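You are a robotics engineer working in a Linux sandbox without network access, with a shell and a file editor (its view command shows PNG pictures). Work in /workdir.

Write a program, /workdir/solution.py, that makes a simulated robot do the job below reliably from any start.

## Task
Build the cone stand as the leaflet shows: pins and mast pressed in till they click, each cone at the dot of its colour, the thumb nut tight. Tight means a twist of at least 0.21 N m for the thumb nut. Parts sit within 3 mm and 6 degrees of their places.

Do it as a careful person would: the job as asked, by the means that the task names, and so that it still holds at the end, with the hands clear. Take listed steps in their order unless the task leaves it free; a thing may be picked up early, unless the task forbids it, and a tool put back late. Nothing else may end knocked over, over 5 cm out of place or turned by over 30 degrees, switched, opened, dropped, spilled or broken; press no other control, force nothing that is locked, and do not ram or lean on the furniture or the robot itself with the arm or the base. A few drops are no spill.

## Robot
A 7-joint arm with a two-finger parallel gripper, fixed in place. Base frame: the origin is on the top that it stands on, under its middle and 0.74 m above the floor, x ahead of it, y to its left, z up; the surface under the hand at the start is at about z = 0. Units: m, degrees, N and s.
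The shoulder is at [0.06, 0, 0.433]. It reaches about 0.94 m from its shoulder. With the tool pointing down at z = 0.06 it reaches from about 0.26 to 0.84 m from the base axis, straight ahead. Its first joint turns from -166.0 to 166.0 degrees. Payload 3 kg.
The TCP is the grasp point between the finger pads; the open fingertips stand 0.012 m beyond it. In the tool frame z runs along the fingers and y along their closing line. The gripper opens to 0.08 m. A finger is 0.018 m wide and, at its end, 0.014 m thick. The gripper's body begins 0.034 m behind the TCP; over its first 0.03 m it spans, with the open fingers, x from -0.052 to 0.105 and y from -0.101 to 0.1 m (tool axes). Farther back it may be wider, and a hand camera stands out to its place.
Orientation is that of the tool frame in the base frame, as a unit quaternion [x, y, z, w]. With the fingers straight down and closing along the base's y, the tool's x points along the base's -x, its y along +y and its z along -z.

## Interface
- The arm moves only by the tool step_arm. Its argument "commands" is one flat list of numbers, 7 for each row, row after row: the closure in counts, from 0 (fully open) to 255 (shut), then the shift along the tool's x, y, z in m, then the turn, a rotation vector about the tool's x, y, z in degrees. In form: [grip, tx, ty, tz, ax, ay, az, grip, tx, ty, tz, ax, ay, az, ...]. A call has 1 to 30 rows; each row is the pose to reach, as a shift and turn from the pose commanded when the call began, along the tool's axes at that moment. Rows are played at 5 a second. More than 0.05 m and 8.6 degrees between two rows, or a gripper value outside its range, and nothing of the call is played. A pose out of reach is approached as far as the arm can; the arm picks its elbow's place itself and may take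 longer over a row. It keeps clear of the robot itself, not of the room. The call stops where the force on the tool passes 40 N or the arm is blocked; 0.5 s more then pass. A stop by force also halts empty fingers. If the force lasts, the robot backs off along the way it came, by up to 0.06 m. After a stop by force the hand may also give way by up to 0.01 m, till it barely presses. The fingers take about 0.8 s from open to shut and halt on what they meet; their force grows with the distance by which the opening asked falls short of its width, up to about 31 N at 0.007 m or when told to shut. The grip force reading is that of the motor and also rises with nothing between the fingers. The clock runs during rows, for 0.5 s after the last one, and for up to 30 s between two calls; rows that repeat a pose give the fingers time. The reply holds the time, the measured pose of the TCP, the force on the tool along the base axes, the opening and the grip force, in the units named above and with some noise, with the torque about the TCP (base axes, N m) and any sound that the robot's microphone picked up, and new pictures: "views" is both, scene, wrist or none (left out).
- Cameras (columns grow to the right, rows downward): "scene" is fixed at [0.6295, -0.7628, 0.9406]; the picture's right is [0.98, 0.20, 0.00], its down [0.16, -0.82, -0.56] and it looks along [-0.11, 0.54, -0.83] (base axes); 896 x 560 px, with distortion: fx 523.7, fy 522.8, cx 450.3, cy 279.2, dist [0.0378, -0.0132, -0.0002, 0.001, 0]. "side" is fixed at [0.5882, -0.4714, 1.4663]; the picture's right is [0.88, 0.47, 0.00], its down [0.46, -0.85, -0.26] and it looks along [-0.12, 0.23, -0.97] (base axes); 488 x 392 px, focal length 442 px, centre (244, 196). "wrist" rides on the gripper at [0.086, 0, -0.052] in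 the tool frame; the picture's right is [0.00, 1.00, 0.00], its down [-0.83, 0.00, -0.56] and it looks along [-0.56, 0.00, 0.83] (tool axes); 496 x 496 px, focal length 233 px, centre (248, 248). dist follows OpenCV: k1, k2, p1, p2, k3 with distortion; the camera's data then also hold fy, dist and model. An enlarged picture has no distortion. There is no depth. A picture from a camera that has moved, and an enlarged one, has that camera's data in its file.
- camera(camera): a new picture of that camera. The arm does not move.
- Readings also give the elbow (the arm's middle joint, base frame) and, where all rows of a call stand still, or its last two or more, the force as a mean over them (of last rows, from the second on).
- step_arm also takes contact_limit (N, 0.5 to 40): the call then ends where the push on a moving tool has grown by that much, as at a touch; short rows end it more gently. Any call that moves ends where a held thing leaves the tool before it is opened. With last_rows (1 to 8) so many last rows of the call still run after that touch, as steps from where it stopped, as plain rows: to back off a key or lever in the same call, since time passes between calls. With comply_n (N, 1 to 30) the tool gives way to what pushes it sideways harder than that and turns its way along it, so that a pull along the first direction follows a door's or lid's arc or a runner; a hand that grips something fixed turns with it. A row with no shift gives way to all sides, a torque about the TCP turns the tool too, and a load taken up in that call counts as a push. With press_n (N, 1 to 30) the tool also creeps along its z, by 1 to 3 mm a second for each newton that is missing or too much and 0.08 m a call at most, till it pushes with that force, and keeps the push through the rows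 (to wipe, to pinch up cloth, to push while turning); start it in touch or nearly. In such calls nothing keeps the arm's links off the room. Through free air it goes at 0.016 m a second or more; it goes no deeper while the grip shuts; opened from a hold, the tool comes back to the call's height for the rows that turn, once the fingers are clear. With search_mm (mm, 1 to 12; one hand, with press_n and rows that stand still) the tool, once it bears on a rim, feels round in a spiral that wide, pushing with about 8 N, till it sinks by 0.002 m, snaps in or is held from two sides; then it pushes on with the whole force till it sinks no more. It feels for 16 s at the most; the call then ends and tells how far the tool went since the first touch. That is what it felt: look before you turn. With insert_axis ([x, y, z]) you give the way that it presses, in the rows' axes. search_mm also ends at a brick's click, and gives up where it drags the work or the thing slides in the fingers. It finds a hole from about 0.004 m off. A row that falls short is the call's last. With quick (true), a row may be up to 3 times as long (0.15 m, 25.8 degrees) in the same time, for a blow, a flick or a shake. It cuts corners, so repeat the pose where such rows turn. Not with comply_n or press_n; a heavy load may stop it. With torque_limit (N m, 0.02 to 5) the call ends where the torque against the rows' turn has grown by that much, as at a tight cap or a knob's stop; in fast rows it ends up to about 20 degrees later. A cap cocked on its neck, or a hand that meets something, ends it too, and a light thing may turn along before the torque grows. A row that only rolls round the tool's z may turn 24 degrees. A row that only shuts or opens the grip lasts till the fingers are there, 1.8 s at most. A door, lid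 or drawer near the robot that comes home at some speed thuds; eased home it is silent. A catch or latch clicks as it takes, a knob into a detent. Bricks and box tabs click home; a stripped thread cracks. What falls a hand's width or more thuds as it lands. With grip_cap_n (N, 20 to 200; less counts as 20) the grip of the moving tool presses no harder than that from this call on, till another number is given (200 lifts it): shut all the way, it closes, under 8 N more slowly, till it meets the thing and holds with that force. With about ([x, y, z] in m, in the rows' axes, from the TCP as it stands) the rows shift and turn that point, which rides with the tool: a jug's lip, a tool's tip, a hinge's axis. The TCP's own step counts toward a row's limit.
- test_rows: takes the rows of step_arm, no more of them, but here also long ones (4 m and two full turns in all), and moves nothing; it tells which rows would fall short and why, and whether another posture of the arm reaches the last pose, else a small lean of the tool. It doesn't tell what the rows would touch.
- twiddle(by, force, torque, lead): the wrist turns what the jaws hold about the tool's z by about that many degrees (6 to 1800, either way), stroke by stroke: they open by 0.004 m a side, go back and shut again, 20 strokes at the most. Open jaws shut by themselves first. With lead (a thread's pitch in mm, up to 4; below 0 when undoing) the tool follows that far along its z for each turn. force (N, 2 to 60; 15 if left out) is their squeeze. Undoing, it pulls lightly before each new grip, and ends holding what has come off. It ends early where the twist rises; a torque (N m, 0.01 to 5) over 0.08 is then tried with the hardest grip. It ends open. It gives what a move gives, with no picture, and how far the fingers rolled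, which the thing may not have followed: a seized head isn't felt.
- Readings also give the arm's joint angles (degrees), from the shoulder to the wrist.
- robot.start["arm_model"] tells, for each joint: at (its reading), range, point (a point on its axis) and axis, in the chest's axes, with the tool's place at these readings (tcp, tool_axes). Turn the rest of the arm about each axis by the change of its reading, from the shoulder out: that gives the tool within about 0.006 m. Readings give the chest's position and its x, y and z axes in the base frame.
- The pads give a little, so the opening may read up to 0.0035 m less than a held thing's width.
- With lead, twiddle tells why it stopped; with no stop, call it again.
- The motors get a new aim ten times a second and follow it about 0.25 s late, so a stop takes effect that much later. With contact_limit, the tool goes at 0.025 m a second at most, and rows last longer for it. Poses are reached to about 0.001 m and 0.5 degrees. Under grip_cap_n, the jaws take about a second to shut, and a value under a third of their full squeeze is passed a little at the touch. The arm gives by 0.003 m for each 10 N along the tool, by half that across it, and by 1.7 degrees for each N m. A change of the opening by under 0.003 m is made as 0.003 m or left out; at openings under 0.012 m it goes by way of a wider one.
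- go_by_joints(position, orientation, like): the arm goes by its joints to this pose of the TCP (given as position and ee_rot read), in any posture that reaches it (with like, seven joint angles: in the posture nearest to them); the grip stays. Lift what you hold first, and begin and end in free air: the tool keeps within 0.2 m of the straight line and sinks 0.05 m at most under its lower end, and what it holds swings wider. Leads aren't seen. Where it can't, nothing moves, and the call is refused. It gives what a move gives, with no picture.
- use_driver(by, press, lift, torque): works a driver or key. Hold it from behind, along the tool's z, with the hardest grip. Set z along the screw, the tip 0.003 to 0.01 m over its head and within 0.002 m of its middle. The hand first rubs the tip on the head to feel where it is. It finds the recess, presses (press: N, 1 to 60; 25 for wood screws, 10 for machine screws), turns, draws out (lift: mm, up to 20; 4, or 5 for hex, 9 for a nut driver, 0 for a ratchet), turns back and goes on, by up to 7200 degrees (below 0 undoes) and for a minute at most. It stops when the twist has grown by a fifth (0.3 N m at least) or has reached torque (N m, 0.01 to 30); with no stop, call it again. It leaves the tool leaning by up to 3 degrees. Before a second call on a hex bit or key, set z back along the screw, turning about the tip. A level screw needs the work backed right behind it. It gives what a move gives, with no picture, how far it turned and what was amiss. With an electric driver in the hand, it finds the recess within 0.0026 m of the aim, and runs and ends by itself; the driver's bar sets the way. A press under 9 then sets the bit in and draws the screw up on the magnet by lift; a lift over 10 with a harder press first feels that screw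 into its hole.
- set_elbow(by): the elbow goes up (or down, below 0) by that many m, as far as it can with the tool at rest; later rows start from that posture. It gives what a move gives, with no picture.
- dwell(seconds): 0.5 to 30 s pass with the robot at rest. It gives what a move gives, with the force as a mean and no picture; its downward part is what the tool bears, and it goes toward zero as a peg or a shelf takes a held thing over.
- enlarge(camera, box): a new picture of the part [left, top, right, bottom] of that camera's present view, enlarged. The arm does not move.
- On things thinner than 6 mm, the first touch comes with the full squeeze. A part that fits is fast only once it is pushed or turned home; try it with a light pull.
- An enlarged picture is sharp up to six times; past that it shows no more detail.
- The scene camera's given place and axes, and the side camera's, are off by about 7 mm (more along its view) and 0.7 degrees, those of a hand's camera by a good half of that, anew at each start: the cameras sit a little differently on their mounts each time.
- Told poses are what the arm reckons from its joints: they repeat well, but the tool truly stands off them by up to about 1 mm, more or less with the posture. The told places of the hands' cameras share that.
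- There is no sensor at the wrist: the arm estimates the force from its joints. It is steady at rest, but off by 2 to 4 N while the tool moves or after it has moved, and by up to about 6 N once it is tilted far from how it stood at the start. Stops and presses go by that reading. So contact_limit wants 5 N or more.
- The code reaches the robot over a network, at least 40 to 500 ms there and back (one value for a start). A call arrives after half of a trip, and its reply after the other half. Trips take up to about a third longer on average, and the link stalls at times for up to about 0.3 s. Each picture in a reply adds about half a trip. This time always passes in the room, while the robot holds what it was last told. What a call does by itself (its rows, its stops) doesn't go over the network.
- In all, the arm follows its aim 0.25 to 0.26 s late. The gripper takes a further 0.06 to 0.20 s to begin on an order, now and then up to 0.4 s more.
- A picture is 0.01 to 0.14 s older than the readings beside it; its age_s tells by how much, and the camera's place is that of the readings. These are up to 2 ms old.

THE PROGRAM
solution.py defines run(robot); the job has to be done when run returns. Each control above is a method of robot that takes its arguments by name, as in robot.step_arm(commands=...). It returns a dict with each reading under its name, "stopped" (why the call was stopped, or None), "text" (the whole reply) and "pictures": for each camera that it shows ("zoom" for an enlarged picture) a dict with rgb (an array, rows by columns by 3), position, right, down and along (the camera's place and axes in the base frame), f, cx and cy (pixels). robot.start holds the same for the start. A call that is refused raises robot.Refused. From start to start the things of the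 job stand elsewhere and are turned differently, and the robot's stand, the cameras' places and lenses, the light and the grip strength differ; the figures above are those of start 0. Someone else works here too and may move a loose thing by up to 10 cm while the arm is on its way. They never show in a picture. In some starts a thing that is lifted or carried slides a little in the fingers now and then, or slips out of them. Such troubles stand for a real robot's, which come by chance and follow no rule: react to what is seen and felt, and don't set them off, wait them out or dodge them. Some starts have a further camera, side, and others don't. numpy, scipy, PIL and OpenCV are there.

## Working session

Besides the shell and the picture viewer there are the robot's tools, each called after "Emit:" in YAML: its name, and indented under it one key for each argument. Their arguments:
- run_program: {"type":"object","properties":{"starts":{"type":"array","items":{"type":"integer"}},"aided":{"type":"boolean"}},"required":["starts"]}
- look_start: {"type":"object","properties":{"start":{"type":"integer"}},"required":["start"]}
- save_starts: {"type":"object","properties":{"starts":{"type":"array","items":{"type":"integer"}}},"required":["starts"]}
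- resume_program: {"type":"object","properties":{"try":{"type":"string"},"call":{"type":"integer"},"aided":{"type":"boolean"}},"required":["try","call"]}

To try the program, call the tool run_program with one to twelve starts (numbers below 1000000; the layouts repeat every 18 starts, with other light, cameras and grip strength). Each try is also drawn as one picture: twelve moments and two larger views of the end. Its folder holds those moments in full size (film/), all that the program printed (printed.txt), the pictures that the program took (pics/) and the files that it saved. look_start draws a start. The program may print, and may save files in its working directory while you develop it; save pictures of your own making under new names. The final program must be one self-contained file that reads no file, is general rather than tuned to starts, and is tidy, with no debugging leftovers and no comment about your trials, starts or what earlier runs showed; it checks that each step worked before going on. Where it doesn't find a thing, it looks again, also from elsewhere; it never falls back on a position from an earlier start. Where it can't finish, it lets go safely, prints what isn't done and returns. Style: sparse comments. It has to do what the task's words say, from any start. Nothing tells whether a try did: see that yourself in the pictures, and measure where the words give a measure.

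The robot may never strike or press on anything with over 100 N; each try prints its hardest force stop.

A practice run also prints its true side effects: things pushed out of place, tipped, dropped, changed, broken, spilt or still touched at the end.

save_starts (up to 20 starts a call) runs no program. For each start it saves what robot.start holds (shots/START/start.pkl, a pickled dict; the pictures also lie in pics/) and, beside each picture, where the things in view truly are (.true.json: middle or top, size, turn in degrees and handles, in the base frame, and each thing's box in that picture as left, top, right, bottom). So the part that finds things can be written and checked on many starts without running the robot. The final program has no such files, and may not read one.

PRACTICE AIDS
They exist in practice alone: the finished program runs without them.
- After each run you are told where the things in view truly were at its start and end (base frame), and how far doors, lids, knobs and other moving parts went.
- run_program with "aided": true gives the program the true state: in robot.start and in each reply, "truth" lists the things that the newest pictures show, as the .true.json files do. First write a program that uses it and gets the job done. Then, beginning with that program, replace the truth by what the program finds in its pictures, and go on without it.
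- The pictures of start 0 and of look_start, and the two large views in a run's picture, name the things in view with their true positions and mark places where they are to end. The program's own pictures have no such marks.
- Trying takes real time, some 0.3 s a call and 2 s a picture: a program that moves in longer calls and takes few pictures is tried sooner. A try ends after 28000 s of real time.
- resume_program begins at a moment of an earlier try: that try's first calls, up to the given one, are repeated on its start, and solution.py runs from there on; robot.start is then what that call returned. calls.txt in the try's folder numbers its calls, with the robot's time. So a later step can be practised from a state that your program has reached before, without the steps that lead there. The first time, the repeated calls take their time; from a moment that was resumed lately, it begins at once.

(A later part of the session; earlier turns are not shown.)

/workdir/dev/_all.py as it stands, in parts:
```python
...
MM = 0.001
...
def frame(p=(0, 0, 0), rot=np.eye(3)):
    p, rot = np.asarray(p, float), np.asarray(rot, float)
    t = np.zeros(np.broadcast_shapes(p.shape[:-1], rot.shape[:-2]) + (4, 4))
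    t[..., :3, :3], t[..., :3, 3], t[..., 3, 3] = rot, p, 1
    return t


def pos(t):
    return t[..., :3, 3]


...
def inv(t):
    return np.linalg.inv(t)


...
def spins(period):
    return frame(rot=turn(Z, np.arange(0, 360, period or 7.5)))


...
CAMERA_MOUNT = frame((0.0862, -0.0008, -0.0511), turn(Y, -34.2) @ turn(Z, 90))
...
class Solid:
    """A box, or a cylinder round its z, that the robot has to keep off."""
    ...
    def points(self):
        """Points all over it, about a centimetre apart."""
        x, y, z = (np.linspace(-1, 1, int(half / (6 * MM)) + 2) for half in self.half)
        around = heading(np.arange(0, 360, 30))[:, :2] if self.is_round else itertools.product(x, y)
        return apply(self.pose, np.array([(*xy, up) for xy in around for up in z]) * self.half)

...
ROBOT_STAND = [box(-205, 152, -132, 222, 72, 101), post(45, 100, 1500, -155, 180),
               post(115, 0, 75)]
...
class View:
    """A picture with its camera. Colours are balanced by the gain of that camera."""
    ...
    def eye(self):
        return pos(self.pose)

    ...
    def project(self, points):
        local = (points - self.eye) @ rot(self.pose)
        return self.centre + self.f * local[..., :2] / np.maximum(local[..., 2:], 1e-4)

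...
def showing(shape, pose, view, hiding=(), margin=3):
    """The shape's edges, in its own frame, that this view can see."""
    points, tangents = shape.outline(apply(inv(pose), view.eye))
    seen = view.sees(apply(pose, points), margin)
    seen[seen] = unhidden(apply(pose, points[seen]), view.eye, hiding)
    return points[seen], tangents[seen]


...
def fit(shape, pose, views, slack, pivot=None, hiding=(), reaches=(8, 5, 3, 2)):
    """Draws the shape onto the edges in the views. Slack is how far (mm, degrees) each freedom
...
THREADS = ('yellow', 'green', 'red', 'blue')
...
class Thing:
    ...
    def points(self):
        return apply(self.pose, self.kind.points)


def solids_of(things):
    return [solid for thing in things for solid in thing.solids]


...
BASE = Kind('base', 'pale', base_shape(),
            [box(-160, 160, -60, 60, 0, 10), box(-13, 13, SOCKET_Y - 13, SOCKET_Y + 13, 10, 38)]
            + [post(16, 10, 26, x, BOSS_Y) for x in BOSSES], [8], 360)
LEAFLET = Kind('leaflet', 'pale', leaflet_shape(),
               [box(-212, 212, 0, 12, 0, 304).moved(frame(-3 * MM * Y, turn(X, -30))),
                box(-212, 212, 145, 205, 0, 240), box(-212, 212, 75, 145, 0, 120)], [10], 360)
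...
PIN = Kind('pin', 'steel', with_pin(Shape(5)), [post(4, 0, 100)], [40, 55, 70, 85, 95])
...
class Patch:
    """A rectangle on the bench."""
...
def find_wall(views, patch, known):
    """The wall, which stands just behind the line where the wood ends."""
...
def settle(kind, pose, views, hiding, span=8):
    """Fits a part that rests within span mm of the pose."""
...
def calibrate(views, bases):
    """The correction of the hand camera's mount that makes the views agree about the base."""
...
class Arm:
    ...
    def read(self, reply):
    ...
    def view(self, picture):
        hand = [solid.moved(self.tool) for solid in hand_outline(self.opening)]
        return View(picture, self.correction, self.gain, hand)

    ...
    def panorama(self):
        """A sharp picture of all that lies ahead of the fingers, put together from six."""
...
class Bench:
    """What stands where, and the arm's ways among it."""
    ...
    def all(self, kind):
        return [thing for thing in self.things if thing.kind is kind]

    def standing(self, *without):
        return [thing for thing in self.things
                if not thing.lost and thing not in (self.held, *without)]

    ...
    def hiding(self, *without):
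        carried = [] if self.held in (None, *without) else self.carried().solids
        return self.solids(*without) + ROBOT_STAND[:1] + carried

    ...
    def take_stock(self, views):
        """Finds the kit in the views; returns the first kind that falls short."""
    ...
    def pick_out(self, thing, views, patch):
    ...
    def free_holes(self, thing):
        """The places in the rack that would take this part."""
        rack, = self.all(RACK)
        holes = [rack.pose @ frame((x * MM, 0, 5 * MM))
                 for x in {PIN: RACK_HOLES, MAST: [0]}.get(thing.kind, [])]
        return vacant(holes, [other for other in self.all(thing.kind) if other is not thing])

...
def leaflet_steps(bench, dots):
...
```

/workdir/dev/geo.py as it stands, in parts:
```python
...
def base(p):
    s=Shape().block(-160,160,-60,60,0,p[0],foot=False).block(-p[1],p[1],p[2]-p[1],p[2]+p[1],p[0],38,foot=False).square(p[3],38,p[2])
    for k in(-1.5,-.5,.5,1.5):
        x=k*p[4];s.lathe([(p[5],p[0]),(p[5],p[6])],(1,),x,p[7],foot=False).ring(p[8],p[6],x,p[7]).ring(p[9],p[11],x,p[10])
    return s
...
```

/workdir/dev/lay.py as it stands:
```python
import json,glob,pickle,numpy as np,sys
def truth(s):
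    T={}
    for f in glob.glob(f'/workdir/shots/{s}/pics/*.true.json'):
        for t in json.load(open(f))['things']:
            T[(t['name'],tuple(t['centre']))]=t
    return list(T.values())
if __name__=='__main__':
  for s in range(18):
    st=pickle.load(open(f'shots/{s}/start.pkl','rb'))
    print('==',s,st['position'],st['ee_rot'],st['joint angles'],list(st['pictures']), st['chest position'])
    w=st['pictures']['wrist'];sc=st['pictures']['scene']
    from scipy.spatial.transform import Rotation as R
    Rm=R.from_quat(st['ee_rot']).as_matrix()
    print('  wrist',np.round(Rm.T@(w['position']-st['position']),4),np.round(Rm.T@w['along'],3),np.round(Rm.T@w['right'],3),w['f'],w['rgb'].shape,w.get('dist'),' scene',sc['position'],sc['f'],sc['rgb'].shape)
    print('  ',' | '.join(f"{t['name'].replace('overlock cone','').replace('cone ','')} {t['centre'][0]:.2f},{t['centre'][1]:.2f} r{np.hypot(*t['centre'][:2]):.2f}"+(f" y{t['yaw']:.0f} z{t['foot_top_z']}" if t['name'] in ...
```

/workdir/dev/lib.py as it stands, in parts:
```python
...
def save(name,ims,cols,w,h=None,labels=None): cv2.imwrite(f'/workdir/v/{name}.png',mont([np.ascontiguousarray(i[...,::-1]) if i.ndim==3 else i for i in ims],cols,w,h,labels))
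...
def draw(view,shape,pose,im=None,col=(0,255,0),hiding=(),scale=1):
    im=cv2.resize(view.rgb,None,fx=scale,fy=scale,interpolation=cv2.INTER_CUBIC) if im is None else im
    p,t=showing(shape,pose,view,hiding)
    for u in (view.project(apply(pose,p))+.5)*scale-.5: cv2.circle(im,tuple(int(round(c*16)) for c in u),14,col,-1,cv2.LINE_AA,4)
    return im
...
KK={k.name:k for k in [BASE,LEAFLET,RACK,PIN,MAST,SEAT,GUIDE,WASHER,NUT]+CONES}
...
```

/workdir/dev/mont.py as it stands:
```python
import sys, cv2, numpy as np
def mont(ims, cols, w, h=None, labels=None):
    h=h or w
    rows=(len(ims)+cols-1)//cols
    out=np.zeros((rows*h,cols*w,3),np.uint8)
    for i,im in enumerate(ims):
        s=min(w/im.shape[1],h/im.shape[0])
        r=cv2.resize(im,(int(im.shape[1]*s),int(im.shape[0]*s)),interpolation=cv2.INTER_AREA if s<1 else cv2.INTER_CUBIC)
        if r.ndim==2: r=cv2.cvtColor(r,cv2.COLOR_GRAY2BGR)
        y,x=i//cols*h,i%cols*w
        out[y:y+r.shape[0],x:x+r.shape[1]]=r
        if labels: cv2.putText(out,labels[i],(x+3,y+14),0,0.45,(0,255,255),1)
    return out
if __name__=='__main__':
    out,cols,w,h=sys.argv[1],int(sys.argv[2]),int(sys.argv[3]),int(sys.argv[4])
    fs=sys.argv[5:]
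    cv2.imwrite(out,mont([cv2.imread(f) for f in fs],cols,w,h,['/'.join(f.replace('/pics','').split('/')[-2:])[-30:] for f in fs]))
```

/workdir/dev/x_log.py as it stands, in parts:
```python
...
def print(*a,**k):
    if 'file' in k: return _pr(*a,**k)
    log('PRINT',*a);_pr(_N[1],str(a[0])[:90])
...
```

View /workdir/v/a.png

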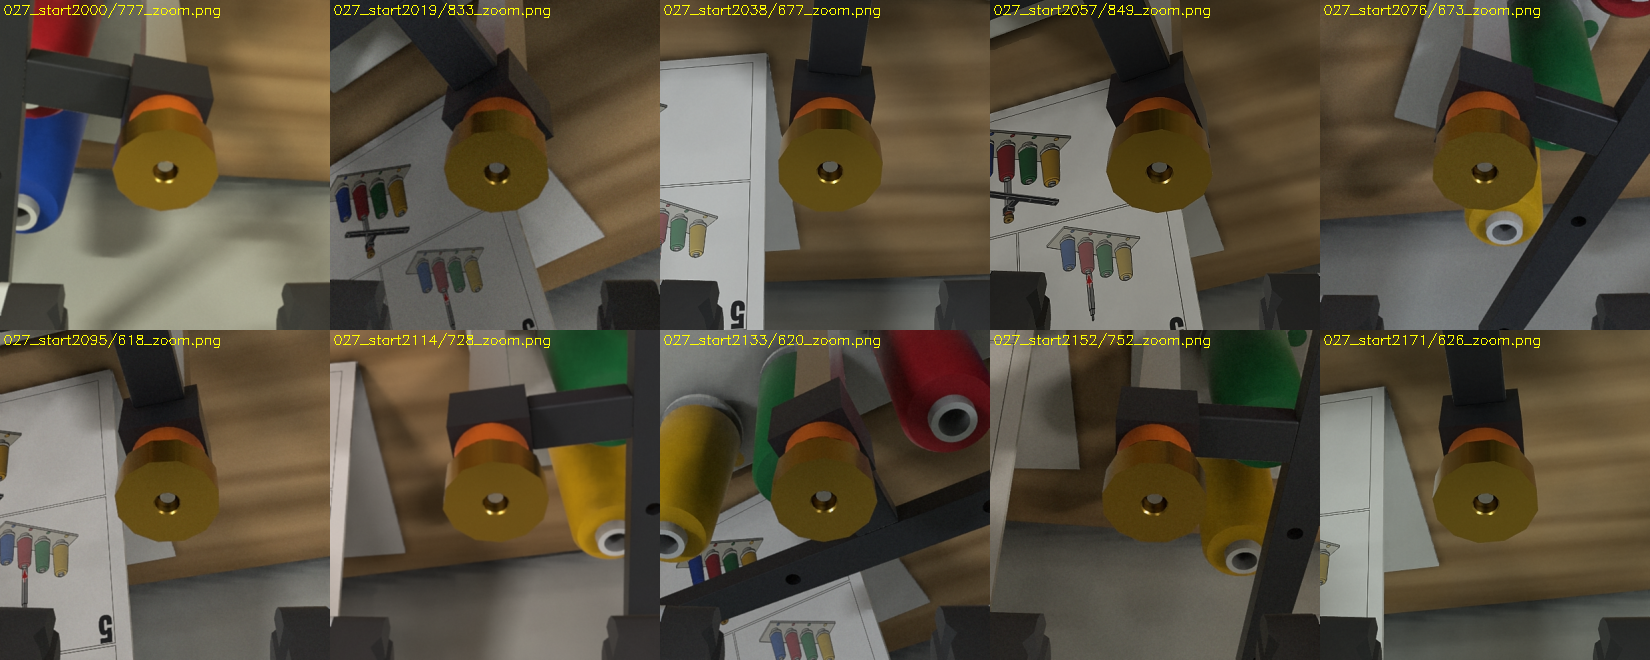

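Emit:
run_program:
  starts: [2190,2209,2228,2247,2266,2285,2304,2323,345677,812345]

```text
start 2190: the program ran to its end; ended at 1106 s after 566 calls; force stops 0; side effects: none; picture: runs/028_start2190/film.png
truly, at the start (base frame, m): cone stand base middle [0.353, -0.29, 0.019], turned -49.0 degrees; cone seat middle [0.115, -0.253, 0.014], turned 51.0 degrees; yellow overlock cone middle [0.472, -0.732, 0.055], turned 31.0 degrees; cone seat middle [0.034, -0.215, 0.014], turned -164.0 degrees; green overlock cone middle [0.223, -0.659, 0.055], turned -5.0 degrees; cone seat middle [-0.057, -0.326, 0.014], turned -164.0 degrees; red overlock cone middle [0.669, -0.585, 0.055], turned 23.0 degrees; cone seat middle [0.18, -0.127, 0.014], turned 157.0 degrees; blue overlock cone middle [0.468, -0.494, 0.055], turned 178.0 degrees; thread guide middle [0.256, -0.377, 0.01], turned -43.0 degrees; thick washer middle [0.115, -0.457, 0.004], turned -151.0 degrees; spool pin middle [0.233, 0.125, 0.055], turned -79.0 degrees; spool pin middle [0.241, 0.086, 0.055], turned -79.0 degrees; spool pin middle [0.248, 0.047, 0.055], turned -79.0 degrees; spool pin middle [0.256, 0.008, 0.055], turned -79.0 degrees; square mast middle [0.265, -0.037, 0.115], turned -79.0 degrees
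truly, at the end (base frame, m): cone stand base middle [0.353, -0.29, 0.019], turned -49.0 degrees; cone seat middle [0.115, -0.253, 0.014], turned 51.0 degrees; yellow overlock cone middle [0.472, -0.732, 0.055], turned 31.0 degrees; cone seat middle [0.034, -0.215, 0.014], turned -164.0 degrees; green overlock cone middle [0.223, -0.659, 0.055], turned -5.0 degrees; cone seat middle [-0.057, -0.326, 0.014], turned -164.0 degrees; red overlock cone middle [0.669, -0.585, 0.055], turned 23.0 degrees; cone seat middle [0.18, -0.127, 0.014], turned 157.0 degrees; blue overlock cone middle [0.468, -0.494, 0.055], turned 178.0 degrees; thread guide middle [0.256, -0.377, 0.01], turned -43.0 degrees; thick washer middle [0.115, -0.457, 0.004], turned -151.0 degrees; spool pin middle [0.268, -0.209, 0.06], turned 121.0 degrees; spool pin middle [0.318, -0.268, 0.06], turned -42.0 degrees; spool pin middle [0.369, -0.326, 0.06], turned 139.0 degrees; spool pin middle [0.256, 0.007, 0.055], turned -79.0 degrees; square mast middle [0.265, -0.037, 0.115], turned -79.0 degrees
pin: it is no longer where it was
pin: there was no room to grip it
pin: there was no room to grip it
pin: there was no room to grip it
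pin: there was no room to grip it
pin: there was no room to grip it
pin: there was no room to grip it
pin: there was no room to grip it
pin: there was no room to grip it
pin: there was no room to grip it
pin: there was no room to grip it
pin: there was no room to grip it
Not finished: the pin could not be fitted. Still to be fitted: pin, seat, seat, seat, seat, yellow cone, green cone, red cone, blue cone, mast, thread guide, washer, thumb nut.

start 2209: the program ran to its end; ended at 1185 s after 591 calls; force stops 0; side effects: none; picture: runs/028_start2209/film.png
truly, at the start (base frame, m): cone stand base middle [0.275, -0.4, 0.019], turned -90.0 degrees; cone seat middle [0.055, -0.164, 0.014], turned 98.0 degrees; yellow overlock cone middle [-0.015, -0.746, 0.055], turned 118.0 degrees; cone seat middle [0.536, -0.003, 0.014], turned 84.0 degrees; green overlock cone middle [0.163, -0.691, 0.055], turned 78.0 degrees; cone seat middle [0.53, -0.209, 0.014], turned -100.0 degrees; red overlock cone middle [0.328, -0.803, 0.055], turned 63.0 degrees; cone seat middle [0.385, -0.352, 0.014], turned 103.0 degrees; blue overlock cone middle [0.314, -0.683, 0.055], turned 101.0 degrees; thread guide middle [0.154, -0.338, 0.01], turned -95.0 degrees; thick washer middle [0.297, -0.607, 0.004], turned -68.0 degrees; spool pin middle [0.257, -0.021, 0.055], turned -75.0 degrees; spool pin middle [0.267, -0.059, 0.055], turned -75.0 degrees; spool pin middle [0.277, -0.098, 0.055], turned -75.0 degrees; spool pin middle [0.288, -0.137, 0.055], turned -75.0 degrees; square mast middle [0.299, -0.18, 0.115], turned -75.0 degrees
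truly, at the end (base frame, m): cone stand base middle [0.275, -0.4, 0.019], turned -90.0 degrees; cone seat middle [0.263, -0.283, 0.04], turned 23.0 degrees; yellow overlock cone middle [0.263, -0.283, 0.085], turned -16.0 degrees; cone seat middle [0.263, -0.361, 0.04], turned 136.0 degrees; green overlock cone middle [0.263, -0.362, 0.085], turned -177.0 degrees; cone seat middle [0.263, -0.439, 0.04], turned -138.0 degrees; red overlock cone middle [0.263, -0.44, 0.085], turned -139.0 degrees; cone seat middle [0.262, -0.517, 0.04], turned -1.0 degrees; blue overlock cone middle [0.263, -0.517, 0.085], turned 176.0 degrees; thread guide middle [0.291, -0.4, 0.2], turned -90.0 degrees; thick washer middle [0.316, -0.4, 0.214], turned -30.0 degrees; spool pin middle [0.263, -0.361, 0.06], turned -124.0 degrees; spool pin middle [0.263, -0.439, 0.06], turned 77.0 degrees; square mast middle [0.315, -0.4, 0.12], turned -90.0 degrees; thumb nut middle [0.315, -0.4, 0.225], turned 48.0 degrees
The stand is built; the thumb nut bore a twist of 0.43 N m.

start 2228: the program ran to its end; ended at 1123 s after 568 calls; force stops 0; side effects: none; picture: runs/028_start2228/film.png
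truly, at the start (base frame, m): cone stand base middle [0.538, 0.283, 0.019], turned 1.0 degrees; cone seat middle [0.262, 0.469, 0.014], turned 160.0 degrees; yellow overlock cone middle [0.912, 0.131, 0.055], turned -82.0 degrees; cone seat middle [0.411, 0.402, 0.014], turned -50.0 degrees; green overlock cone middle [0.778, 0.203, 0.055], turned 46.0 degrees; cone seat middle [0.198, 0.207, 0.014], turned -116.0 degrees; red overlock cone middle [0.885, 0.273, 0.055], turned -121.0 degrees; cone seat middle [0.332, -0.038, 0.014], turned -29.0 degrees; blue overlock cone middle [0.79, 0.304, 0.055], turned 134.0 degrees; thread guide middle [0.504, 0.135, 0.01], turned -13.0 degrees; thick washer middle [0.69, 0.106, 0.004], turned -118.0 degrees; spool pin middle [0.067, 0.336, 0.055], turned 1.0 degrees; spool pin middle [0.107, 0.337, 0.055], turned 1.0 degrees; spool pin middle [0.147, 0.337, 0.055], turned 1.0 degrees; spool pin middle [0.187, 0.338, 0.055], turned 1.0 degrees; square mast middle [0.232, 0.339, 0.115], turned 1.0 degrees
truly, at the end (base frame, m): cone stand base middle [0.538, 0.283, 0.019], turned 1.0 degrees; cone seat middle [0.577, 0.272, 0.04], turned -57.0 degrees; yellow overlock cone middle [0.421, 0.269, 0.085], turned 110.0 degrees; cone seat middle [0.655, 0.274, 0.04], turned -132.0 degrees; green overlock cone middle [0.5, 0.27, 0.085], turned -178.0 degrees; cone seat middle [0.5, 0.271, 0.04], turned 178.0 degrees; red overlock cone middle [0.578, 0.272, 0.085], turned 53.0 degrees; cone seat middle [0.421, 0.269, 0.04], turned 111.0 degrees; blue overlock cone middle [0.655, 0.274, 0.085], turned -58.0 degrees; thread guide middle [0.538, 0.299, 0.2], turned 1.0 degrees; thick washer middle [0.538, 0.324, 0.214], turned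 109.0 degrees; spool pin middle [0.421, 0.269, 0.06], turned 167.0 degrees; spool pin middle [0.499, 0.27, 0.06], turned -46.0 degrees; spool pin middle [0.577, 0.272, 0.06], turned -36.0 degrees; square mast middle [0.537, 0.323, 0.12], turned 1.0 degrees; thumb nut middle [0.537, 0.323, 0.225], turned 4.0 degrees
The stand is built; the thumb nut bore a twist of 0.41 N m.

start 2247: the program ran to its end; ended at 1079 s after 587 calls; force stops 0; side effects: none; picture: runs/028_start2247/film.png
truly, at the start (base frame, m): cone stand base middle [0.468, 0.322, 0.019], turned 2.0 degrees; cone seat middle [0.033, 0.536, 0.014], turned -56.0 degrees; yellow overlock cone middle [0.83, 0.093, 0.055], turned -32.0 degrees; cone seat middle [0.213, 0.097, 0.014], turned 38.0 degrees; green overlock cone middle [0.788, 0.234, 0.055], turned 119.0 degrees; cone seat middle [0.218, 0.188, 0.014], turned -157.0 degrees; red overlock cone middle [0.896, 0.26, 0.055], turned -148.0 degrees; cone seat middle [0.433, 0.47, 0.014], turned -74.0 degrees; blue overlock cone middle [0.701, 0.262, 0.055], turned -76.0 degrees; thread guide middle [0.417, 0.095, 0.01], turned -74.0 degrees; thick washer middle [0.266, 0.285, 0.004], turned 65.0 degrees; spool pin middle [0.094, 0.383, 0.055], turned 11.0 degrees; spool pin middle [0.134, 0.39, 0.055], turned 11.0 degrees; spool pin middle [0.173, 0.398, 0.055], turned 11.0 degrees; spool pin middle [0.212, 0.406, 0.055], turned 11.0 degrees; square mast middle [0.256, 0.415, 0.115], turned 11.0 degrees
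truly, at the end (base frame, m): cone stand base middle [0.468, 0.322, 0.019], turned 2.0 degrees; cone seat middle [0.585, 0.315, 0.04], turned -159.0 degrees; yellow overlock cone middle [0.352, 0.307, 0.085], turned -165.0 degrees; cone seat middle [0.429, 0.309, 0.04], turned -72.0 degrees; green overlock cone middle [0.43, 0.31, 0.085], turned -74.0 degrees; cone seat middle [0.351, 0.306, 0.04], turned -147.0 degrees; red overlock cone middle [0.508, 0.313, 0.085], turned 26.0 degrees; cone seat middle [0.507, 0.312, 0.04], turned -95.0 degrees; blue overlock cone middle [0.586, 0.316, 0.085], turned -59.0 degrees; thread guide middle [0.467, 0.339, 0.2], turned 2.0 degrees; thick washer middle [0.466, 0.363, 0.214], turned -45.0 degrees; spool pin middle [0.351, 0.306, 0.06], turned 4.0 degrees; spool pin middle [0.429, 0.309, 0.06], turned -44.0 degrees; spool pin middle [0.507, 0.312, 0.06], turned -35.0 degrees; spool pin middle [0.585, 0.315, 0.06], turned -118.0 degrees; square mast middle [0.466, 0.362, 0.12], turned -88.0 degrees
The stand is built; the thumb nut bore a twist of 0.41 N m.

start 2266: the program ran to its end; ended at 1086 s after 583 calls; force stops 0; side effects: none; picture: runs/028_start2266/film.png
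truly, at the start (base frame, m): cone stand base middle [0.527, 0.275, 0.019], turned 0.0 degrees; cone seat middle [0.17, 0.095, 0.014], turned -32.0 degrees; yellow overlock cone middle [0.857, 0.119, 0.055], turned -159.0 degrees; cone seat middle [0.397, 0.491, 0.014], turned -69.0 degrees; green overlock cone middle [0.763, 0.095, 0.055], turned -14.0 degrees; cone seat middle [0.243, 0.527, 0.014], turned 96.0 degrees; red overlock cone middle [0.883, 0.277, 0.055], turned -20.0 degrees; cone seat middle [0.242, 0.199, 0.014], turned 168.0 degrees; blue overlock cone middle [0.754, 0.209, 0.055], turned -131.0 degrees; thread guide middle [0.364, 0.033, 0.01], turned -164.0 degrees; thick washer middle [0.472, 0.465, 0.004], turned 38.0 degrees; spool pin middle [0.076, 0.329, 0.055], turned -5.0 degrees; spool pin middle [0.116, 0.325, 0.055], turned -5.0 degrees; spool pin middle [0.156, 0.321, 0.055], turned -5.0 degrees; spool pin middle [0.196, 0.318, 0.055], turned -5.0 degrees; square mast middle [0.241, 0.313, 0.115], turned -5.0 degrees
truly, at the end (base frame, m): cone stand base middle [0.527, 0.275, 0.019], turned 0.0 degrees; cone seat middle [0.488, 0.263, 0.04], turned 43.0 degrees; yellow overlock cone middle [0.41, 0.263, 0.085], turned 66.0 degrees; cone seat middle [0.566, 0.263, 0.04], turned -129.0 degrees; green overlock cone middle [0.489, 0.263, 0.085], turned 121.0 degrees; cone seat middle [0.643, 0.263, 0.04], turned -17.0 degrees; red overlock cone middle [0.566, 0.264, 0.085], turned 176.0 degrees; cone seat middle [0.41, 0.263, 0.04], turned -71.0 degrees; blue overlock cone middle [0.644, 0.263, 0.085], turned -26.0 degrees; thread guide middle [0.527, 0.291, 0.2], turned 0.0 degrees; thick washer middle [0.527, 0.316, 0.214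], turned -88.0 degrees; spool pin middle [0.41, 0.263, 0.06], turned -121.0 degrees; spool pin middle [0.488, 0.263, 0.06], turned -13.0 degrees; spool pin middle [0.566, 0.263, 0.06], turned -61.0 degrees; spool pin middle [0.644, 0.263, 0.06], turned -128.0 degrees; square mast middle [0.527, 0.315, 0.12], turned 1.0 degrees
The stand is built; the thumb nut bore a twist of 0.40 N m.

start 2285: the program ran to its end; ended at 1413 s after 736 calls; force stops 0; side effects: none; picture: runs/028_start2285/film.png
truly, at the start (base frame, m): cone stand base middle [0.49, 0.372, 0.019], turned -86.0 degrees; cone seat middle [0.453, -0.033, 0.014], turned -172.0 degrees; yellow overlock cone middle [0.874, 0.017, 0.055], turned 101.0 degrees; cone seat middle [0.355, -0.02, 0.014], turned 46.0 degrees; green overlock cone middle [0.579, 0.062, 0.055], turned -78.0 degrees; cone seat middle [0.121, 0.336, 0.014], turned -86.0 degrees; red overlock cone middle [0.877, 0.134, 0.055], turned -110.0 degrees; cone seat middle [0.222, 0.199, 0.014], turned 148.0 degrees; blue overlock cone middle [0.794, 0.31, 0.055], turned -15.0 degrees; thread guide middle [0.482, 0.154, 0.01], turned 1.0 degrees; thick washer middle [0.677, 0.18, 0.004], turned -52.0 degrees; spool pin middle [0.205, 0.376, 0.055], turned 4.0 degrees; spool pin middle [0.245, 0.379, 0.055], turned 4.0 degrees; spool pin middle [0.285, 0.382, 0.055], turned 4.0 degrees; spool pin middle [0.325, 0.384, 0.055], turned 4.0 degrees; square mast middle [0.37, 0.387, 0.115], turned 4.0 degrees
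truly, at the end (base frame, m): cone stand base middle [0.49, 0.372, 0.019], turned -86.0 degrees; cone seat middle [0.485, 0.254, 0.04], turned -132.0 degrees; yellow overlock cone middle [0.469, 0.489, 0.085], turned -61.0 degrees; cone seat middle [0.48, 0.332, 0.04], turned 22.0 degrees; green overlock cone middle [0.475, 0.41, 0.085], turned -118.0 degrees; cone seat middle [0.475, 0.41, 0.04], turned -86.0 degrees; red overlock cone middle [0.479, 0.331, 0.085], turned 0.0 degrees; cone seat middle [0.47, 0.488, 0.04], turned 142.0 degrees; blue overlock cone middle [0.485, 0.254, 0.085], turned 64.0 degrees; thread guide middle [0.506, 0.373, 0.2], turned -87.0 degrees; thick washer middle [0.53, 0.374, 0.214], turned 38.0 degrees; spool pin middle [0.47, 0.488, 0.06], turned -45.0 degrees; spool pin middle [0.475, 0.41, 0.06], turned -139.0 degrees; spool pin middle [0.48, 0.332, 0.06], turned 146.0 degrees; spool pin middle [0.485, 0.254, 0.06], turned 87.0 degrees; square mast middle [0.53, 0.374, 0.12], turned 4.0 degrees
pin: the arm was stopped on its way: the held thing left the tool; the commanded pose is now the measured one
seat: lifting it was stopped: stopped in row 8: the held thing left the tool; the commanded pose is now the measured one
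seat: it is no longer where it was
The stand is built; the thumb nut bore a twist of 0.38 N m.

start 2304: the program ran to its end; ended at 1248 s after 578 calls; force stops 0; side effects: none; picture: runs/028_start2304/film.png
truly, at the start (base frame, m): cone stand base middle [0.5, -0.174, 0.019], turned -44.0 degrees; cone seat middle [0.279, -0.028, 0.014], turned -78.0 degrees; yellow overlock cone middle [0.626, -0.557, 0.055], turned 34.0 degrees; cone seat middle [0.18, 0.202, 0.014], turned -174.0 degrees; green overlock cone middle [0.536, -0.428, 0.055], turned -159.0 degrees; cone seat middle [0.432, 0.24, 0.014], turned 64.0 degrees; red overlock cone middle [0.789, -0.464, 0.055], turned -37.0 degrees; cone seat middle [0.526, -0.019, 0.014], turned 66.0 degrees; blue overlock cone middle [0.62, -0.37, 0.055], turned -144.0 degrees; thread guide middle [0.384, -0.244, 0.01], turned -40.0 degrees; thick washer middle [0.377, -0.422, 0.004], turned -84.0 degrees; spool pin middle [0.279, 0.124, 0.055], turned -45.0 degrees; spool pin middle [0.308, 0.096, 0.055], turned -45.0 degrees; spool pin middle [0.336, 0.067, 0.055], turned -45.0 degrees; spool pin middle [0.364, 0.039, 0.055], turned -45.0 degrees; square mast middle [0.396, 0.007, 0.115], turned -45.0 degrees
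truly, at the end (base frame, m): cone stand base middle [0.5, -0.174, 0.019], turned -44.0 degrees; cone seat middle [0.408, -0.101, 0.04], turned -137.0 degrees; yellow overlock cone middle [0.408, -0.101, 0.085], turned -160.0 degrees; cone seat middle [0.575, -0.264, 0.04], turned 157.0 degrees; green overlock cone middle [0.464, -0.156, 0.085], turned -23.0 degrees; cone seat middle [0.463, -0.155, 0.04], turned 147.0 degrees; red overlock cone middle [0.519, -0.21, 0.085], turned 158.0 degrees; cone seat middle [0.519, -0.21, 0.04], turned -85.0 degrees; blue overlock cone middle [0.576, -0.264, 0.085], turned 82.0 degrees; thread guide middle [0.511, -0.163, 0.2], turned -44.0 degrees; thick washer middle [0.528, -0.145, 0.214], turned -114.0 degrees; square mast middle [0.528, -0.145, 0.12], turned -134.0 degrees; thumb nut middle [0.528, -0.146, 0.225], turned -70.0 degrees
The stand is built; the thumb nut bore a twist of 0.40 N m.

start 2323: the program ran to its end; ended at 1049 s after 641 calls; force stops 0; side effects: none; picture: runs/028_start2323/film.png
truly, at the start (base frame, m): cone stand base middle [0.509, 0.335, 0.019], turned 13.0 degrees; cone seat middle [0.197, 0.172, 0.014], turned 19.0 degrees; yellow overlock cone middle [0.801, 0.227, 0.055], turned 2.0 degrees; cone seat middle [0.318, 0.598, 0.014], turned 153.0 degrees; green overlock cone middle [0.677, 0.144, 0.055], turned 71.0 degrees; cone seat middle [-0.01, 0.38, 0.014], turned -42.0 degrees; red overlock cone middle [0.816, 0.346, 0.055], turned 142.0 degrees; cone seat middle [0.258, 0.277, 0.014], turned -49.0 degrees; blue overlock cone middle [0.729, 0.365, 0.055], turned -169.0 degrees; thread guide middle [0.425, 0.125, 0.01], turned -29.0 degrees;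 thick washer middle [0.757, 0.167, 0.004], turned 44.0 degrees; spool pin middle [0.129, 0.391, 0.055], turned -2.0 degrees; spool pin middle [0.169, 0.39, 0.055], turned -2.0 degrees; spool pin middle [0.209, 0.389, 0.055], turned -2.0 degrees; spool pin middle [0.249, 0.387, 0.055], turned -2.0 degrees; square mast middle [0.294, 0.386, 0.115], turned -2.0 degrees
truly, at the end (base frame, m): cone stand base middle [0.509, 0.335, 0.019], turned 13.0 degrees; cone seat middle [0.398, 0.297, 0.04], turned -95.0 degrees; yellow overlock cone middle [0.398, 0.297, 0.085], turned 180.0 degrees; cone seat middle [0.626, 0.35, 0.04], turned 47.0 degrees; green overlock cone middle [0.475, 0.315, 0.085], turned 159.0 degrees; cone seat middle [0.55, 0.332, 0.04], turned 74.0 degrees; red overlock cone middle [0.551, 0.333, 0.085], turned -69.0 degrees; cone seat middle [0.474, 0.315, 0.04], turned -140.0 degrees; blue overlock cone middle [0.627, 0.35, 0.085], turned -20.0 degrees; thread guide middle [0.506, 0.351, 0.2], turned 13.0 degrees; thick washer middle [0.5, 0.375, 0.214], turned -169.0 degrees; spool pin middle [0.398, 0.297, 0.06], turned -11.0 degrees; spool pin middle [0.474, 0.314, 0.06], turned -33.0 degrees; spool pin middle [0.55, 0.332, 0.06], turned 51.0 degrees; square mast middle [0.5, 0.374, 0.12], turned 103.0 degrees; thumb nut middle [0.5, 0.374, 0.225], turned -168.0 degrees
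seat: it is no longer where it was
The stand is built; the thumb nut bore a twist of 0.31 N m.

start 345677: the program ran to its end; ended at 1132 s after 753 calls; force stops 0; side effects: none; picture: runs/028_start345677/film.png
truly, at the start (base frame, m): cone stand base middle [0.543, -0.157, 0.019], turned -44.0 degrees; cone seat middle [0.272, 0.009, 0.014], turned -68.0 degrees; yellow overlock cone middle [0.638, -0.504, 0.055], turned -171.0 degrees; cone seat middle [0.204, -0.145, 0.014], turned -59.0 degrees; green overlock cone middle [0.707, -0.41, 0.055], turned -110.0 degrees; cone seat middle [0.601, 0.02, 0.014], turned 117.0 degrees; red overlock cone middle [0.726, -0.563, 0.055], turned 70.0 degrees; cone seat middle [0.347, -0.05, 0.014], turned 151.0 degrees; blue overlock cone middle [0.736, -0.297, 0.055], turned -142.0 degrees; thread guide middle [0.336, -0.308, 0.01], turned 74.0 degrees; thick washer middle [0.803, -0.373, 0.004], turned -114.0 degrees; spool pin middle [0.293, 0.174, 0.055], turned -27.0 degrees; spool pin middle [0.329, 0.156, 0.055], turned -27.0 degrees; spool pin middle [0.364, 0.138, 0.055], turned -27.0 degrees; spool pin middle [0.4, 0.119, 0.055], turned -27.0 degrees; square mast middle [0.44, 0.099, 0.115], turned -27.0 degrees
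truly, at the end (base frame, m): cone stand base middle [0.543, -0.156, 0.019], turned -44.0 degrees; cone seat middle [0.45, -0.084, 0.04], turned -60.0 degrees; yellow overlock cone middle [0.45, -0.084, 0.085], turned -5.0 degrees; cone seat middle [0.506, -0.138, 0.04], turned 54.0 degrees; green overlock cone middle [0.506, -0.139, 0.085], turned 116.0 degrees; cone seat middle [0.619, -0.247, 0.04], turned 157.0 degrees; red overlock cone middle [0.563, -0.192, 0.085], turned -94.0 degrees; cone seat middle [0.562, -0.192, 0.04], turned 144.0 degrees; blue overlock cone middle [0.619, -0.247, 0.085], turned 33.0 degrees; thread guide middle [0.554, -0.145, 0.2], turned -44.0 degrees; thick washer middle [0.823, -0.36, 0.004], turned -77.0 degrees; spool pin middle [0.45, -0.084, 0.06], turned 167.0 degrees; spool pin middle [0.506, -0.138, 0.06], turned -51.0 degrees; spool pin middle [0.562, -0.192, 0.06], turned -81.0 degrees; spool pin middle [0.619, -0.246, 0.06], turned 167.0 degrees; square mast middle [0.57, -0.128, 0.12], turned 46.0 degrees
blue cone: lifting it was stopped: stopped in row 7: the held thing left the tool; the commanded pose is now the measured one
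washer: there was no room to grip it
washer: there was no room to grip it
washer: there was no room to grip it
washer: there was no room to grip it
washer: there was no room to grip it
washer: there was no room to grip it
washer: there was no room to grip it
washer: there was no room to grip it
washer: there was no room to grip it
washer: there was no room to grip it
washer: there was no room to grip it
washer: there was no room to grip it
Not finished: the washer could not be fitted. Still to be fitted: washer, thumb nut.

start 812345: the program ran to its end; ended at 1180 s after 690 calls; force stops 0; side effects: none; picture: runs/028_start812345/film.png
truly, at the start (base frame, m): cone stand base middle [0.543, -0.156, 0.019], turned -44.0 degrees; cone seat middle [0.272, 0.01, 0.014], turned -68.0 degrees; yellow overlock cone middle [0.638, -0.504, 0.055], turned -171.0 degrees; cone seat middle [0.204, -0.145, 0.014], turned -59.0 degrees; green overlock cone middle [0.707, -0.41, 0.055], turned -110.0 degrees; cone seat middle [0.601, 0.02, 0.014], turned 117.0 degrees; red overlock cone middle [0.726, -0.563, 0.055], turned 70.0 degrees; cone seat middle [0.348, -0.049, 0.014], turned 151.0 degrees; blue overlock cone middle [0.736, -0.296, 0.055], turned -142.0 degrees; thread guide middle [0.336, -0.308, 0.01], turned 74.0 degrees; thick washer middle [0.803, -0.373, 0.004], turned -114.0 degrees; spool pin middle [0.293, 0.174, 0.055], turned -27.0 degrees; spool pin middle [0.329, 0.156, 0.055], turned -27.0 degrees; spool pin middle [0.364, 0.138, 0.055], turned -27.0 degrees; spool pin middle [0.4, 0.12, 0.055], turned -27.0 degrees; square mast middle [0.44, 0.099, 0.115], turned -27.0 degrees
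truly, at the end (base frame, m): cone stand base middle [0.543, -0.156, 0.019], turned -44.0 degrees; cone seat middle [0.45, -0.084, 0.04], turned 78.0 degrees; yellow overlock cone middle [0.45, -0.084, 0.085], turned -5.0 degrees; cone seat middle [0.619, -0.246, 0.04], turned -13.0 degrees; green overlock cone middle [0.507, -0.139, 0.085], turned -131.0 degrees; cone seat middle [0.562, -0.192, 0.04], turned 149.0 degrees; red overlock cone middle [0.562, -0.192, 0.085], turned -93.0 degrees; cone seat middle [0.507, -0.138, 0.04], turned 145.0 degrees; blue overlock cone middle [0.62, -0.246, 0.085], turned 76.0 degrees; thread guide middle [0.554, -0.145, 0.2], turned -44.0 degrees; thick washer middle [0.571, -0.127, 0.214], turned 15.0 degrees; spool pin middle [0.45, -0.084, 0.06], turned 165.0 degrees; spool pin middle [0.506, -0.138, 0.06], turned -33.0 degrees; spool pin middle [0.563, -0.192, 0.06], turned -6.0 degrees; spool pin middle [0.619, -0.246, 0.06], turned -149.0 degrees; square mast middle [0.57, -0.127, 0.12], turned 46.0 degrees
seat: it is no longer where it was
The stand is built; the thumb nut bore a twist of 0.32 N m.
```

```bash
cd /workdir; R=runs/028_start2190; sed -n 150,215p $R/calls.txt | awk '{printf "%s:%s ",$1,$4}'; echo; ls $R/pics/*.png | sort -V | xargs -n1 basename | tr '\n' ' ' | sed 's/.png//g' | cut -c1-2200; cat $R/pics/$(ls $R/pics | grep zoom.json | tail -1)
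```

```text
150:step_arm 151:enlarge 152:step_arm 153:step_arm 154:step_arm 155:enlarge 156:go_by_joints 157:go_by_joints 158:go_by_joints 159:go_by_joints 160:step_arm 161:enlarge 162:enlarge 163:enlarge 164:step_arm 165:enlarge 166:enlarge 167:enlarge 168:step_arm 169:step_arm 170:step_arm 171:step_arm 172:step_arm 173:step_arm 174:step_arm 175:step_arm 176:step_arm 177:step_arm 178:step_arm 179:step_arm 180:step_arm 181:enlarge 182:go_by_joints 183:step_arm 184:enlarge 185:enlarge 186:go_by_joints 187:step_arm 188:camera 189:go_by_joints 190:go_by_joints 191:step_arm 192:enlarge 193:dwell 194:go_by_joints 195:go_by_joints 196:step_arm 197:camera 198:enlarge 199:enlarge 200:enlarge 201:enlarge 202:enlarge 203:enlarge 204:go_by_joints 205:step_arm 206:camera 207:enlarge 208:enlarge 209:enlarge 210:enlarge 211:enlarge 212:enlarge 213:go_by_joints 214:step_arm 215:camera 
000_scene 000_side 000_wrist 002_scene 006_wrist 007_zoom 008_zoom 009_zoom 010_zoom 011_zoom 012_zoom 016_wrist 017_zoom 018_zoom 019_zoom 020_zoom 021_zoom 022_zoom 026_wrist 027_zoom 028_zoom 029_zoom 030_zoom 031_zoom 032_zoom 036_wrist 037_zoom 038_zoom 039_zoom 040_zoom 041_zoom 042_zoom 046_wrist 047_zoom 048_zoom 049_zoom 050_zoom 051_zoom 052_zoom 056_wrist 057_zoom 058_zoom 059_zoom 060_zoom 061_zoom 062_zoom 066_wrist 067_zoom 068_zoom 069_zoom 070_zoom 071_zoom 072_zoom 076_wrist 077_zoom 078_zoom 079_zoom 080_zoom 081_zoom 082_zoom 086_wrist 091_zoom 093_zoom 098_zoom 106_zoom 107_zoom 108_zoom 110_zoom 111_zoom 112_zoom 124_zoom 128_wrist 133_zoom 135_zoom 140_zoom 146_zoom 147_zoom 148_zoom 150_zoom 151_zoom 152_zoom 162_zoom 166_wrist 171_zoom 173_zoom 178_zoom 185_zoom 186_zoom 188_zoom 190_zoom 191_zoom 192_zoom 207_zoom 211_zoom 212_zoom 215_wrist 220_zoom 225_wrist 226_zoom 227_zoom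 228_zoom 229_zoom 230_zoom 231_zoom 234_wrist 235_zoom 236_zoom 237_zoom 238_zoom 240_zoom 241_zoom 244_wrist 245_zoom 246_zoom 247_zoom 248_zoom 249_zoom 250_zoom 254_wrist 255_zoom 256_zoom 257_zoom 258_zoom 259_zoom 260_zoom 263_wrist 264_zoom 265_zoom 266_zoom 267_zoom 268_zoom 269_zoom 272_wrist 273_zoom 274_zoom 275_zoom 276_zoom 277_zoom 278_zoom 282_wrist 283_zoom 284_zoom 285_zoom 286_zoom 287_zoom 288_zoom 291_wrist 292_zoom 293_zoom 294_zoom 295_zoom 296_zoom 297_zoom 300_wrist 301_zoom 302_zoom 303_zoom 304_zoom 305_zoom 306_zoom 310_wrist 311_zoom 312_zoom 313_zoom 314_zoom 315_zoom 316_zoom 320_wrist 321_zoom 322_zoom 323_zoom 324_zoom 325_zoom 326_zoom 329_wrist 330_zoom 331_zoom 332_zoom 333_zoom 334_zoom 335_zoom 338_wrist 339_zoom 340_zoom 341_zoom 342_zoom 343_zoom 344_zoom 349_wrist 350_zoom 351_zoom 352_zoom 353_zoom 354_zoom 355_zoom 358_wrist 359_zoom 360_zoom 361_zoom 362_zoom 363_zoom 364_zoom 367_wrist 368_zoom 369_zoom 370_zoom 371_zoom 372_zoom 373_zoom 377_wrist 378_zoom 379_zoom 380_zoom 381_zoom 382_zoom 383_zoom 386_wrist 387_zoom 388_zoom 389_zoom 390_zoom 391_zoom 392_zoom 395_wrist 396_zoom 397_zoom 398_zoom 399_zoom 400_zoom 401_zoom 405_wrist 406_zoom 407_zoom 408_zoom 409_zoom 410_zoom 411_zoom 414_wrist 415_zoom 416_zoom 417_
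{"position": [0.3545, -0.7156, 0.3802], "right": [0.0204, 0.9883, -0.1517], "down": [0.8017, 0.0745, 0.5931], "along": [0.5974, -0.1337, -0.7907], "f": 701.4, "cx": -246.5, "cy": 249.5, "age_s": 0.024}
```

```bash
cd /workdir && P=runs/028_start2190/pics; python dev/mont.py v/a.png 4 420 420 $P/{166_wrist,171_zoom,215_wrist,220_zoom,225_wrist,234_wrist,244_wrist,133_zoom}.png
```

```text
(no output)
```

View /workdir/v/a.png

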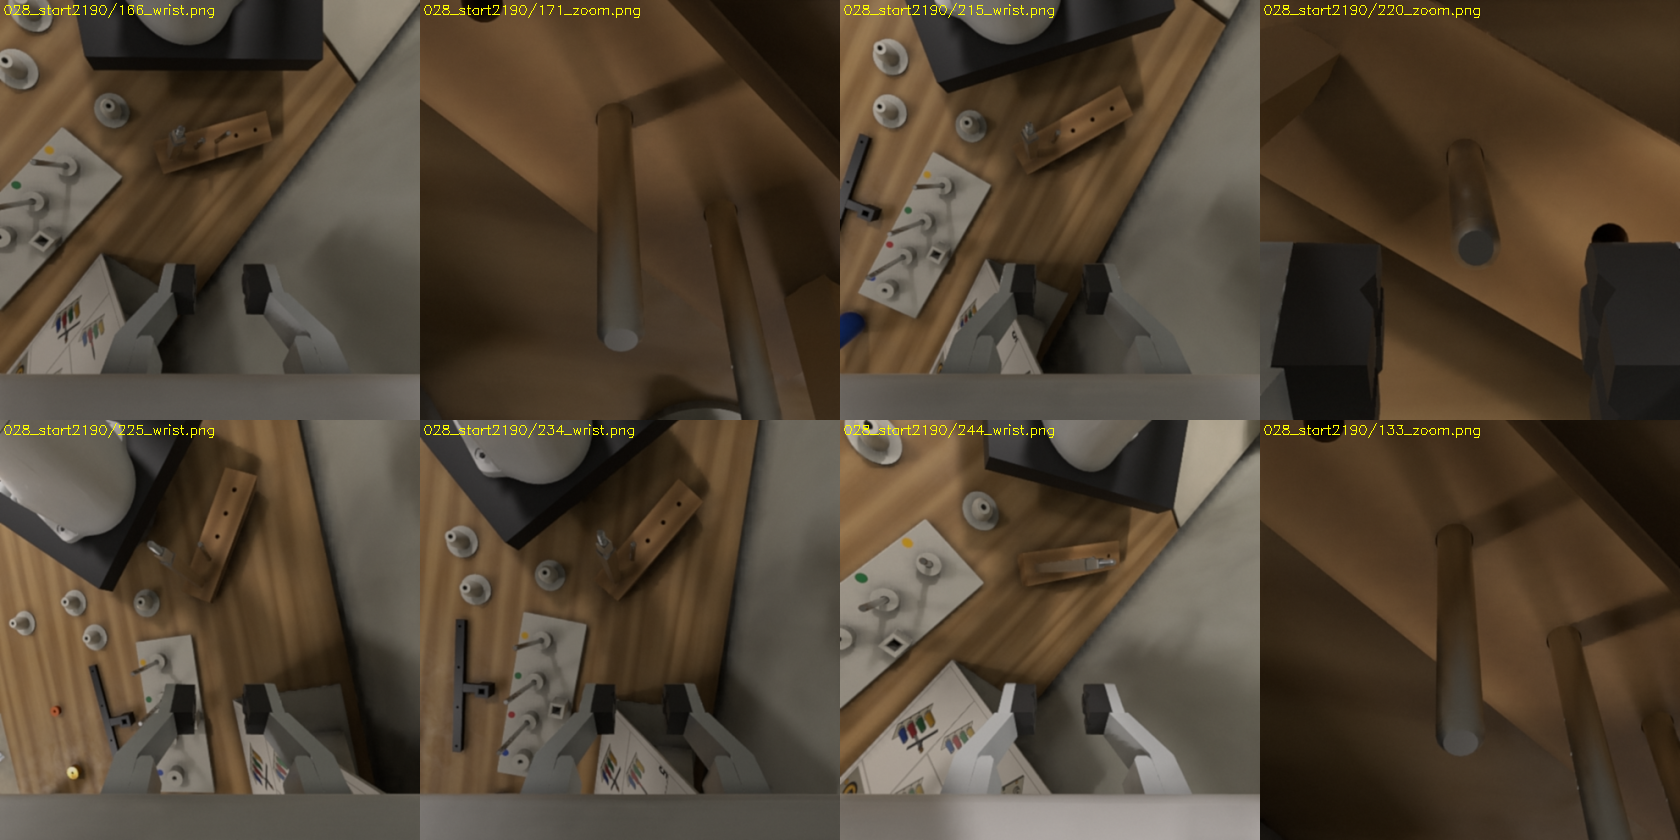

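```bash
cd /workdir && cat >> dev/lib.py <<'E'

def _pic(f):
    d=json.load(open(f[:-4]+'.json'));d['rgb']=cv2.imread(f)[...,::-1];return d
def picfiles(run): return sorted(glob.glob(f'/workdir/runs/{run}/pics/*.png'),key=lambda f:int(os.path.basename(f).split('_')[0]))
def picno(f): return int(os.path.basename(f).split('_')[0])
class PicArm(Arm):
    "replays the pictures of an unlogged run"
    def __init__(s,run):
        s.F=picfiles(run);s.correction,s.gain,s.opening=np.eye(4),np.zeros(3),.08;s.joints=np.array([0,-10,0,125,0,65,0.]);s.aim=0
        s.starts=[picno(f) for i,f in enumerate(s.F) if 'wrist' in f and picno(f) and len(s.F[i+1:i+7])==6 and all('zoom' in g for g in s.F[i+1:i+7]) and picno(s.F[i+6])-picno(f)<9]
    def at(s,n):
        s.i=next(i for i,f in enumerate(s.F) if picno(f)==n);d=_pic(s.F[s.i]);s.tool=View(d).told@inv(CAMERA_MOUNT);s.cur=d;return s
    def look(s): return s.view(s.cur)
    def enlarged(s,*a): s.i+=1;return _pic(s.F[s.i])
    def jump(s,q): s.joints=q
    def play(s,*a): pass
def restock(run):
    a=PicArm(run);b=Bench(a);c=f'/workdir/runs/{run}/stock.pkl'
    if not os.path.exists(c):
        V=[a.at(n).panorama() for n in a.starts[:4]];assert not b.take_stock(V)
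        leaflet,=b.all(LEAFLET);b.patch.pose=max(b.patch.pose@spins(180),key=lambda s:pos(inv(s)@leaflet.pose)[1]);b.fixed=[find_wall(V,b.patch,solids_of(b.things))]
        V+=[a.at(n).panorama() for n in a.starts[4:8]];base,=b.all(BASE);a.correction=calibrate(V,[base.pose]);base.pose=settle(BASE,base.pose,V,b.hiding(base),4)[0]
        pickle.dump((a.correction,a.gain,(b.patch.pose,b.patch.half),(b.fixed[0].pose,b.fixed[0].half),[(t.kind.name,t.pose) for t in b.things]),open(c,'wb'))
    a.correction,a.gain,p,w,T=pickle.load(open(c,'rb'));b.patch=Patch(*p);b.fixed=[Solid(*w)];b.things=[Thing(KK[n],p) for n,p in T];return b
E
cat > /tmp/p1.py <<'E'
exec(open('/workdir/dev/lib.py').read())
b=restock('028_start2190');a=b.arm;S=leaflet_steps(b,THREADS);print(a.starts)
for st in S[:3]: st.thing.pose=st.goal;st.thing.mounted=True
th=S[3].thing;print(pos(th.pose));a.opening=.023
v=a.at(220).look();h=b.hiding(th);ims=[]
for span in (8,4,1):
    p,s=settle(PIN,th.pose,[v],h,span);print(span,(pos(p)-pos(th.pose))/MM,s,len(showing(PIN.shape,p,v,h)[0]));ims.append(draw(v,PIN.shape,p,hiding=h))
V=[a.at(n).panorama() for n in (225,234,244)];known=solids_of(b.standing(th))+ROBOT_STAND[:1]
for pl in b.free_holes(th):
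    print(pos(pl),fit(PIN.shape,pl,V,(1,1,0,.5,.5,1),hiding=known)[1],[(len(showing(PIN.shape,pl,v,known)[0]),round(fit(PIN.shape,pl,[v],(1,1,0,.5,.5,1),hiding=known)[1],2)) for v in V])
for v in V:
    im=draw(v,PIN.shape,th.pose,hiding=known,scale=3);c=(3*v.project(th.points.mean(0))).astype(int);ims.append(im[c[1]-240:c[1]+240,c[0]-240:c[0]+240])
save('a',ims,3,480)
print(b.pick_out(th,V,Patch(frame(th.points.mean(0)*(1,1,0)),(.2,.2))))
E
python /tmp/p1.py
```

```text
[6, 16, 26, 36, 46, 56, 66, 76, 225, 234, 244, 254, 263, 272, 282, 291, 300, 310, 320, 329, 338, 349, 358, 367, 377, 386, 395, 405, 414, 423, 433, 442, 451, 469, 479, 488, 497, 524, 533, 542, 569, 578, 587, 596]
[0.2572 0.0071 0.005 ]
8 [-1.1779 -0.1104  0.    ] 0.2976155881593885 45
4 [-0.7058  0.5585  0.    ] 0.7100050165455419 45
1 [-0.7051  0.5581  0.    ] 0.7087612931119532 45
[0.2572 0.0071 0.005 ] 0.5093900411378546 [(53, 0.52), (53, 0.51), (0, 0.0)]
[0.2495 0.0464 0.005 ] 0.11672877624061076 [(57, 0.22), (55, 0.04), (9, 0.0)]
[0.2418 0.0856 0.005 ] 0.13556424571810047 [(58, 0.18), (58, 0.05), (47, 0.19)]
[0.2341 0.1249 0.005 ] 0.0461014092423736 [(59, 0.05), (58, 0.04), (55, 0.02)]
None
```

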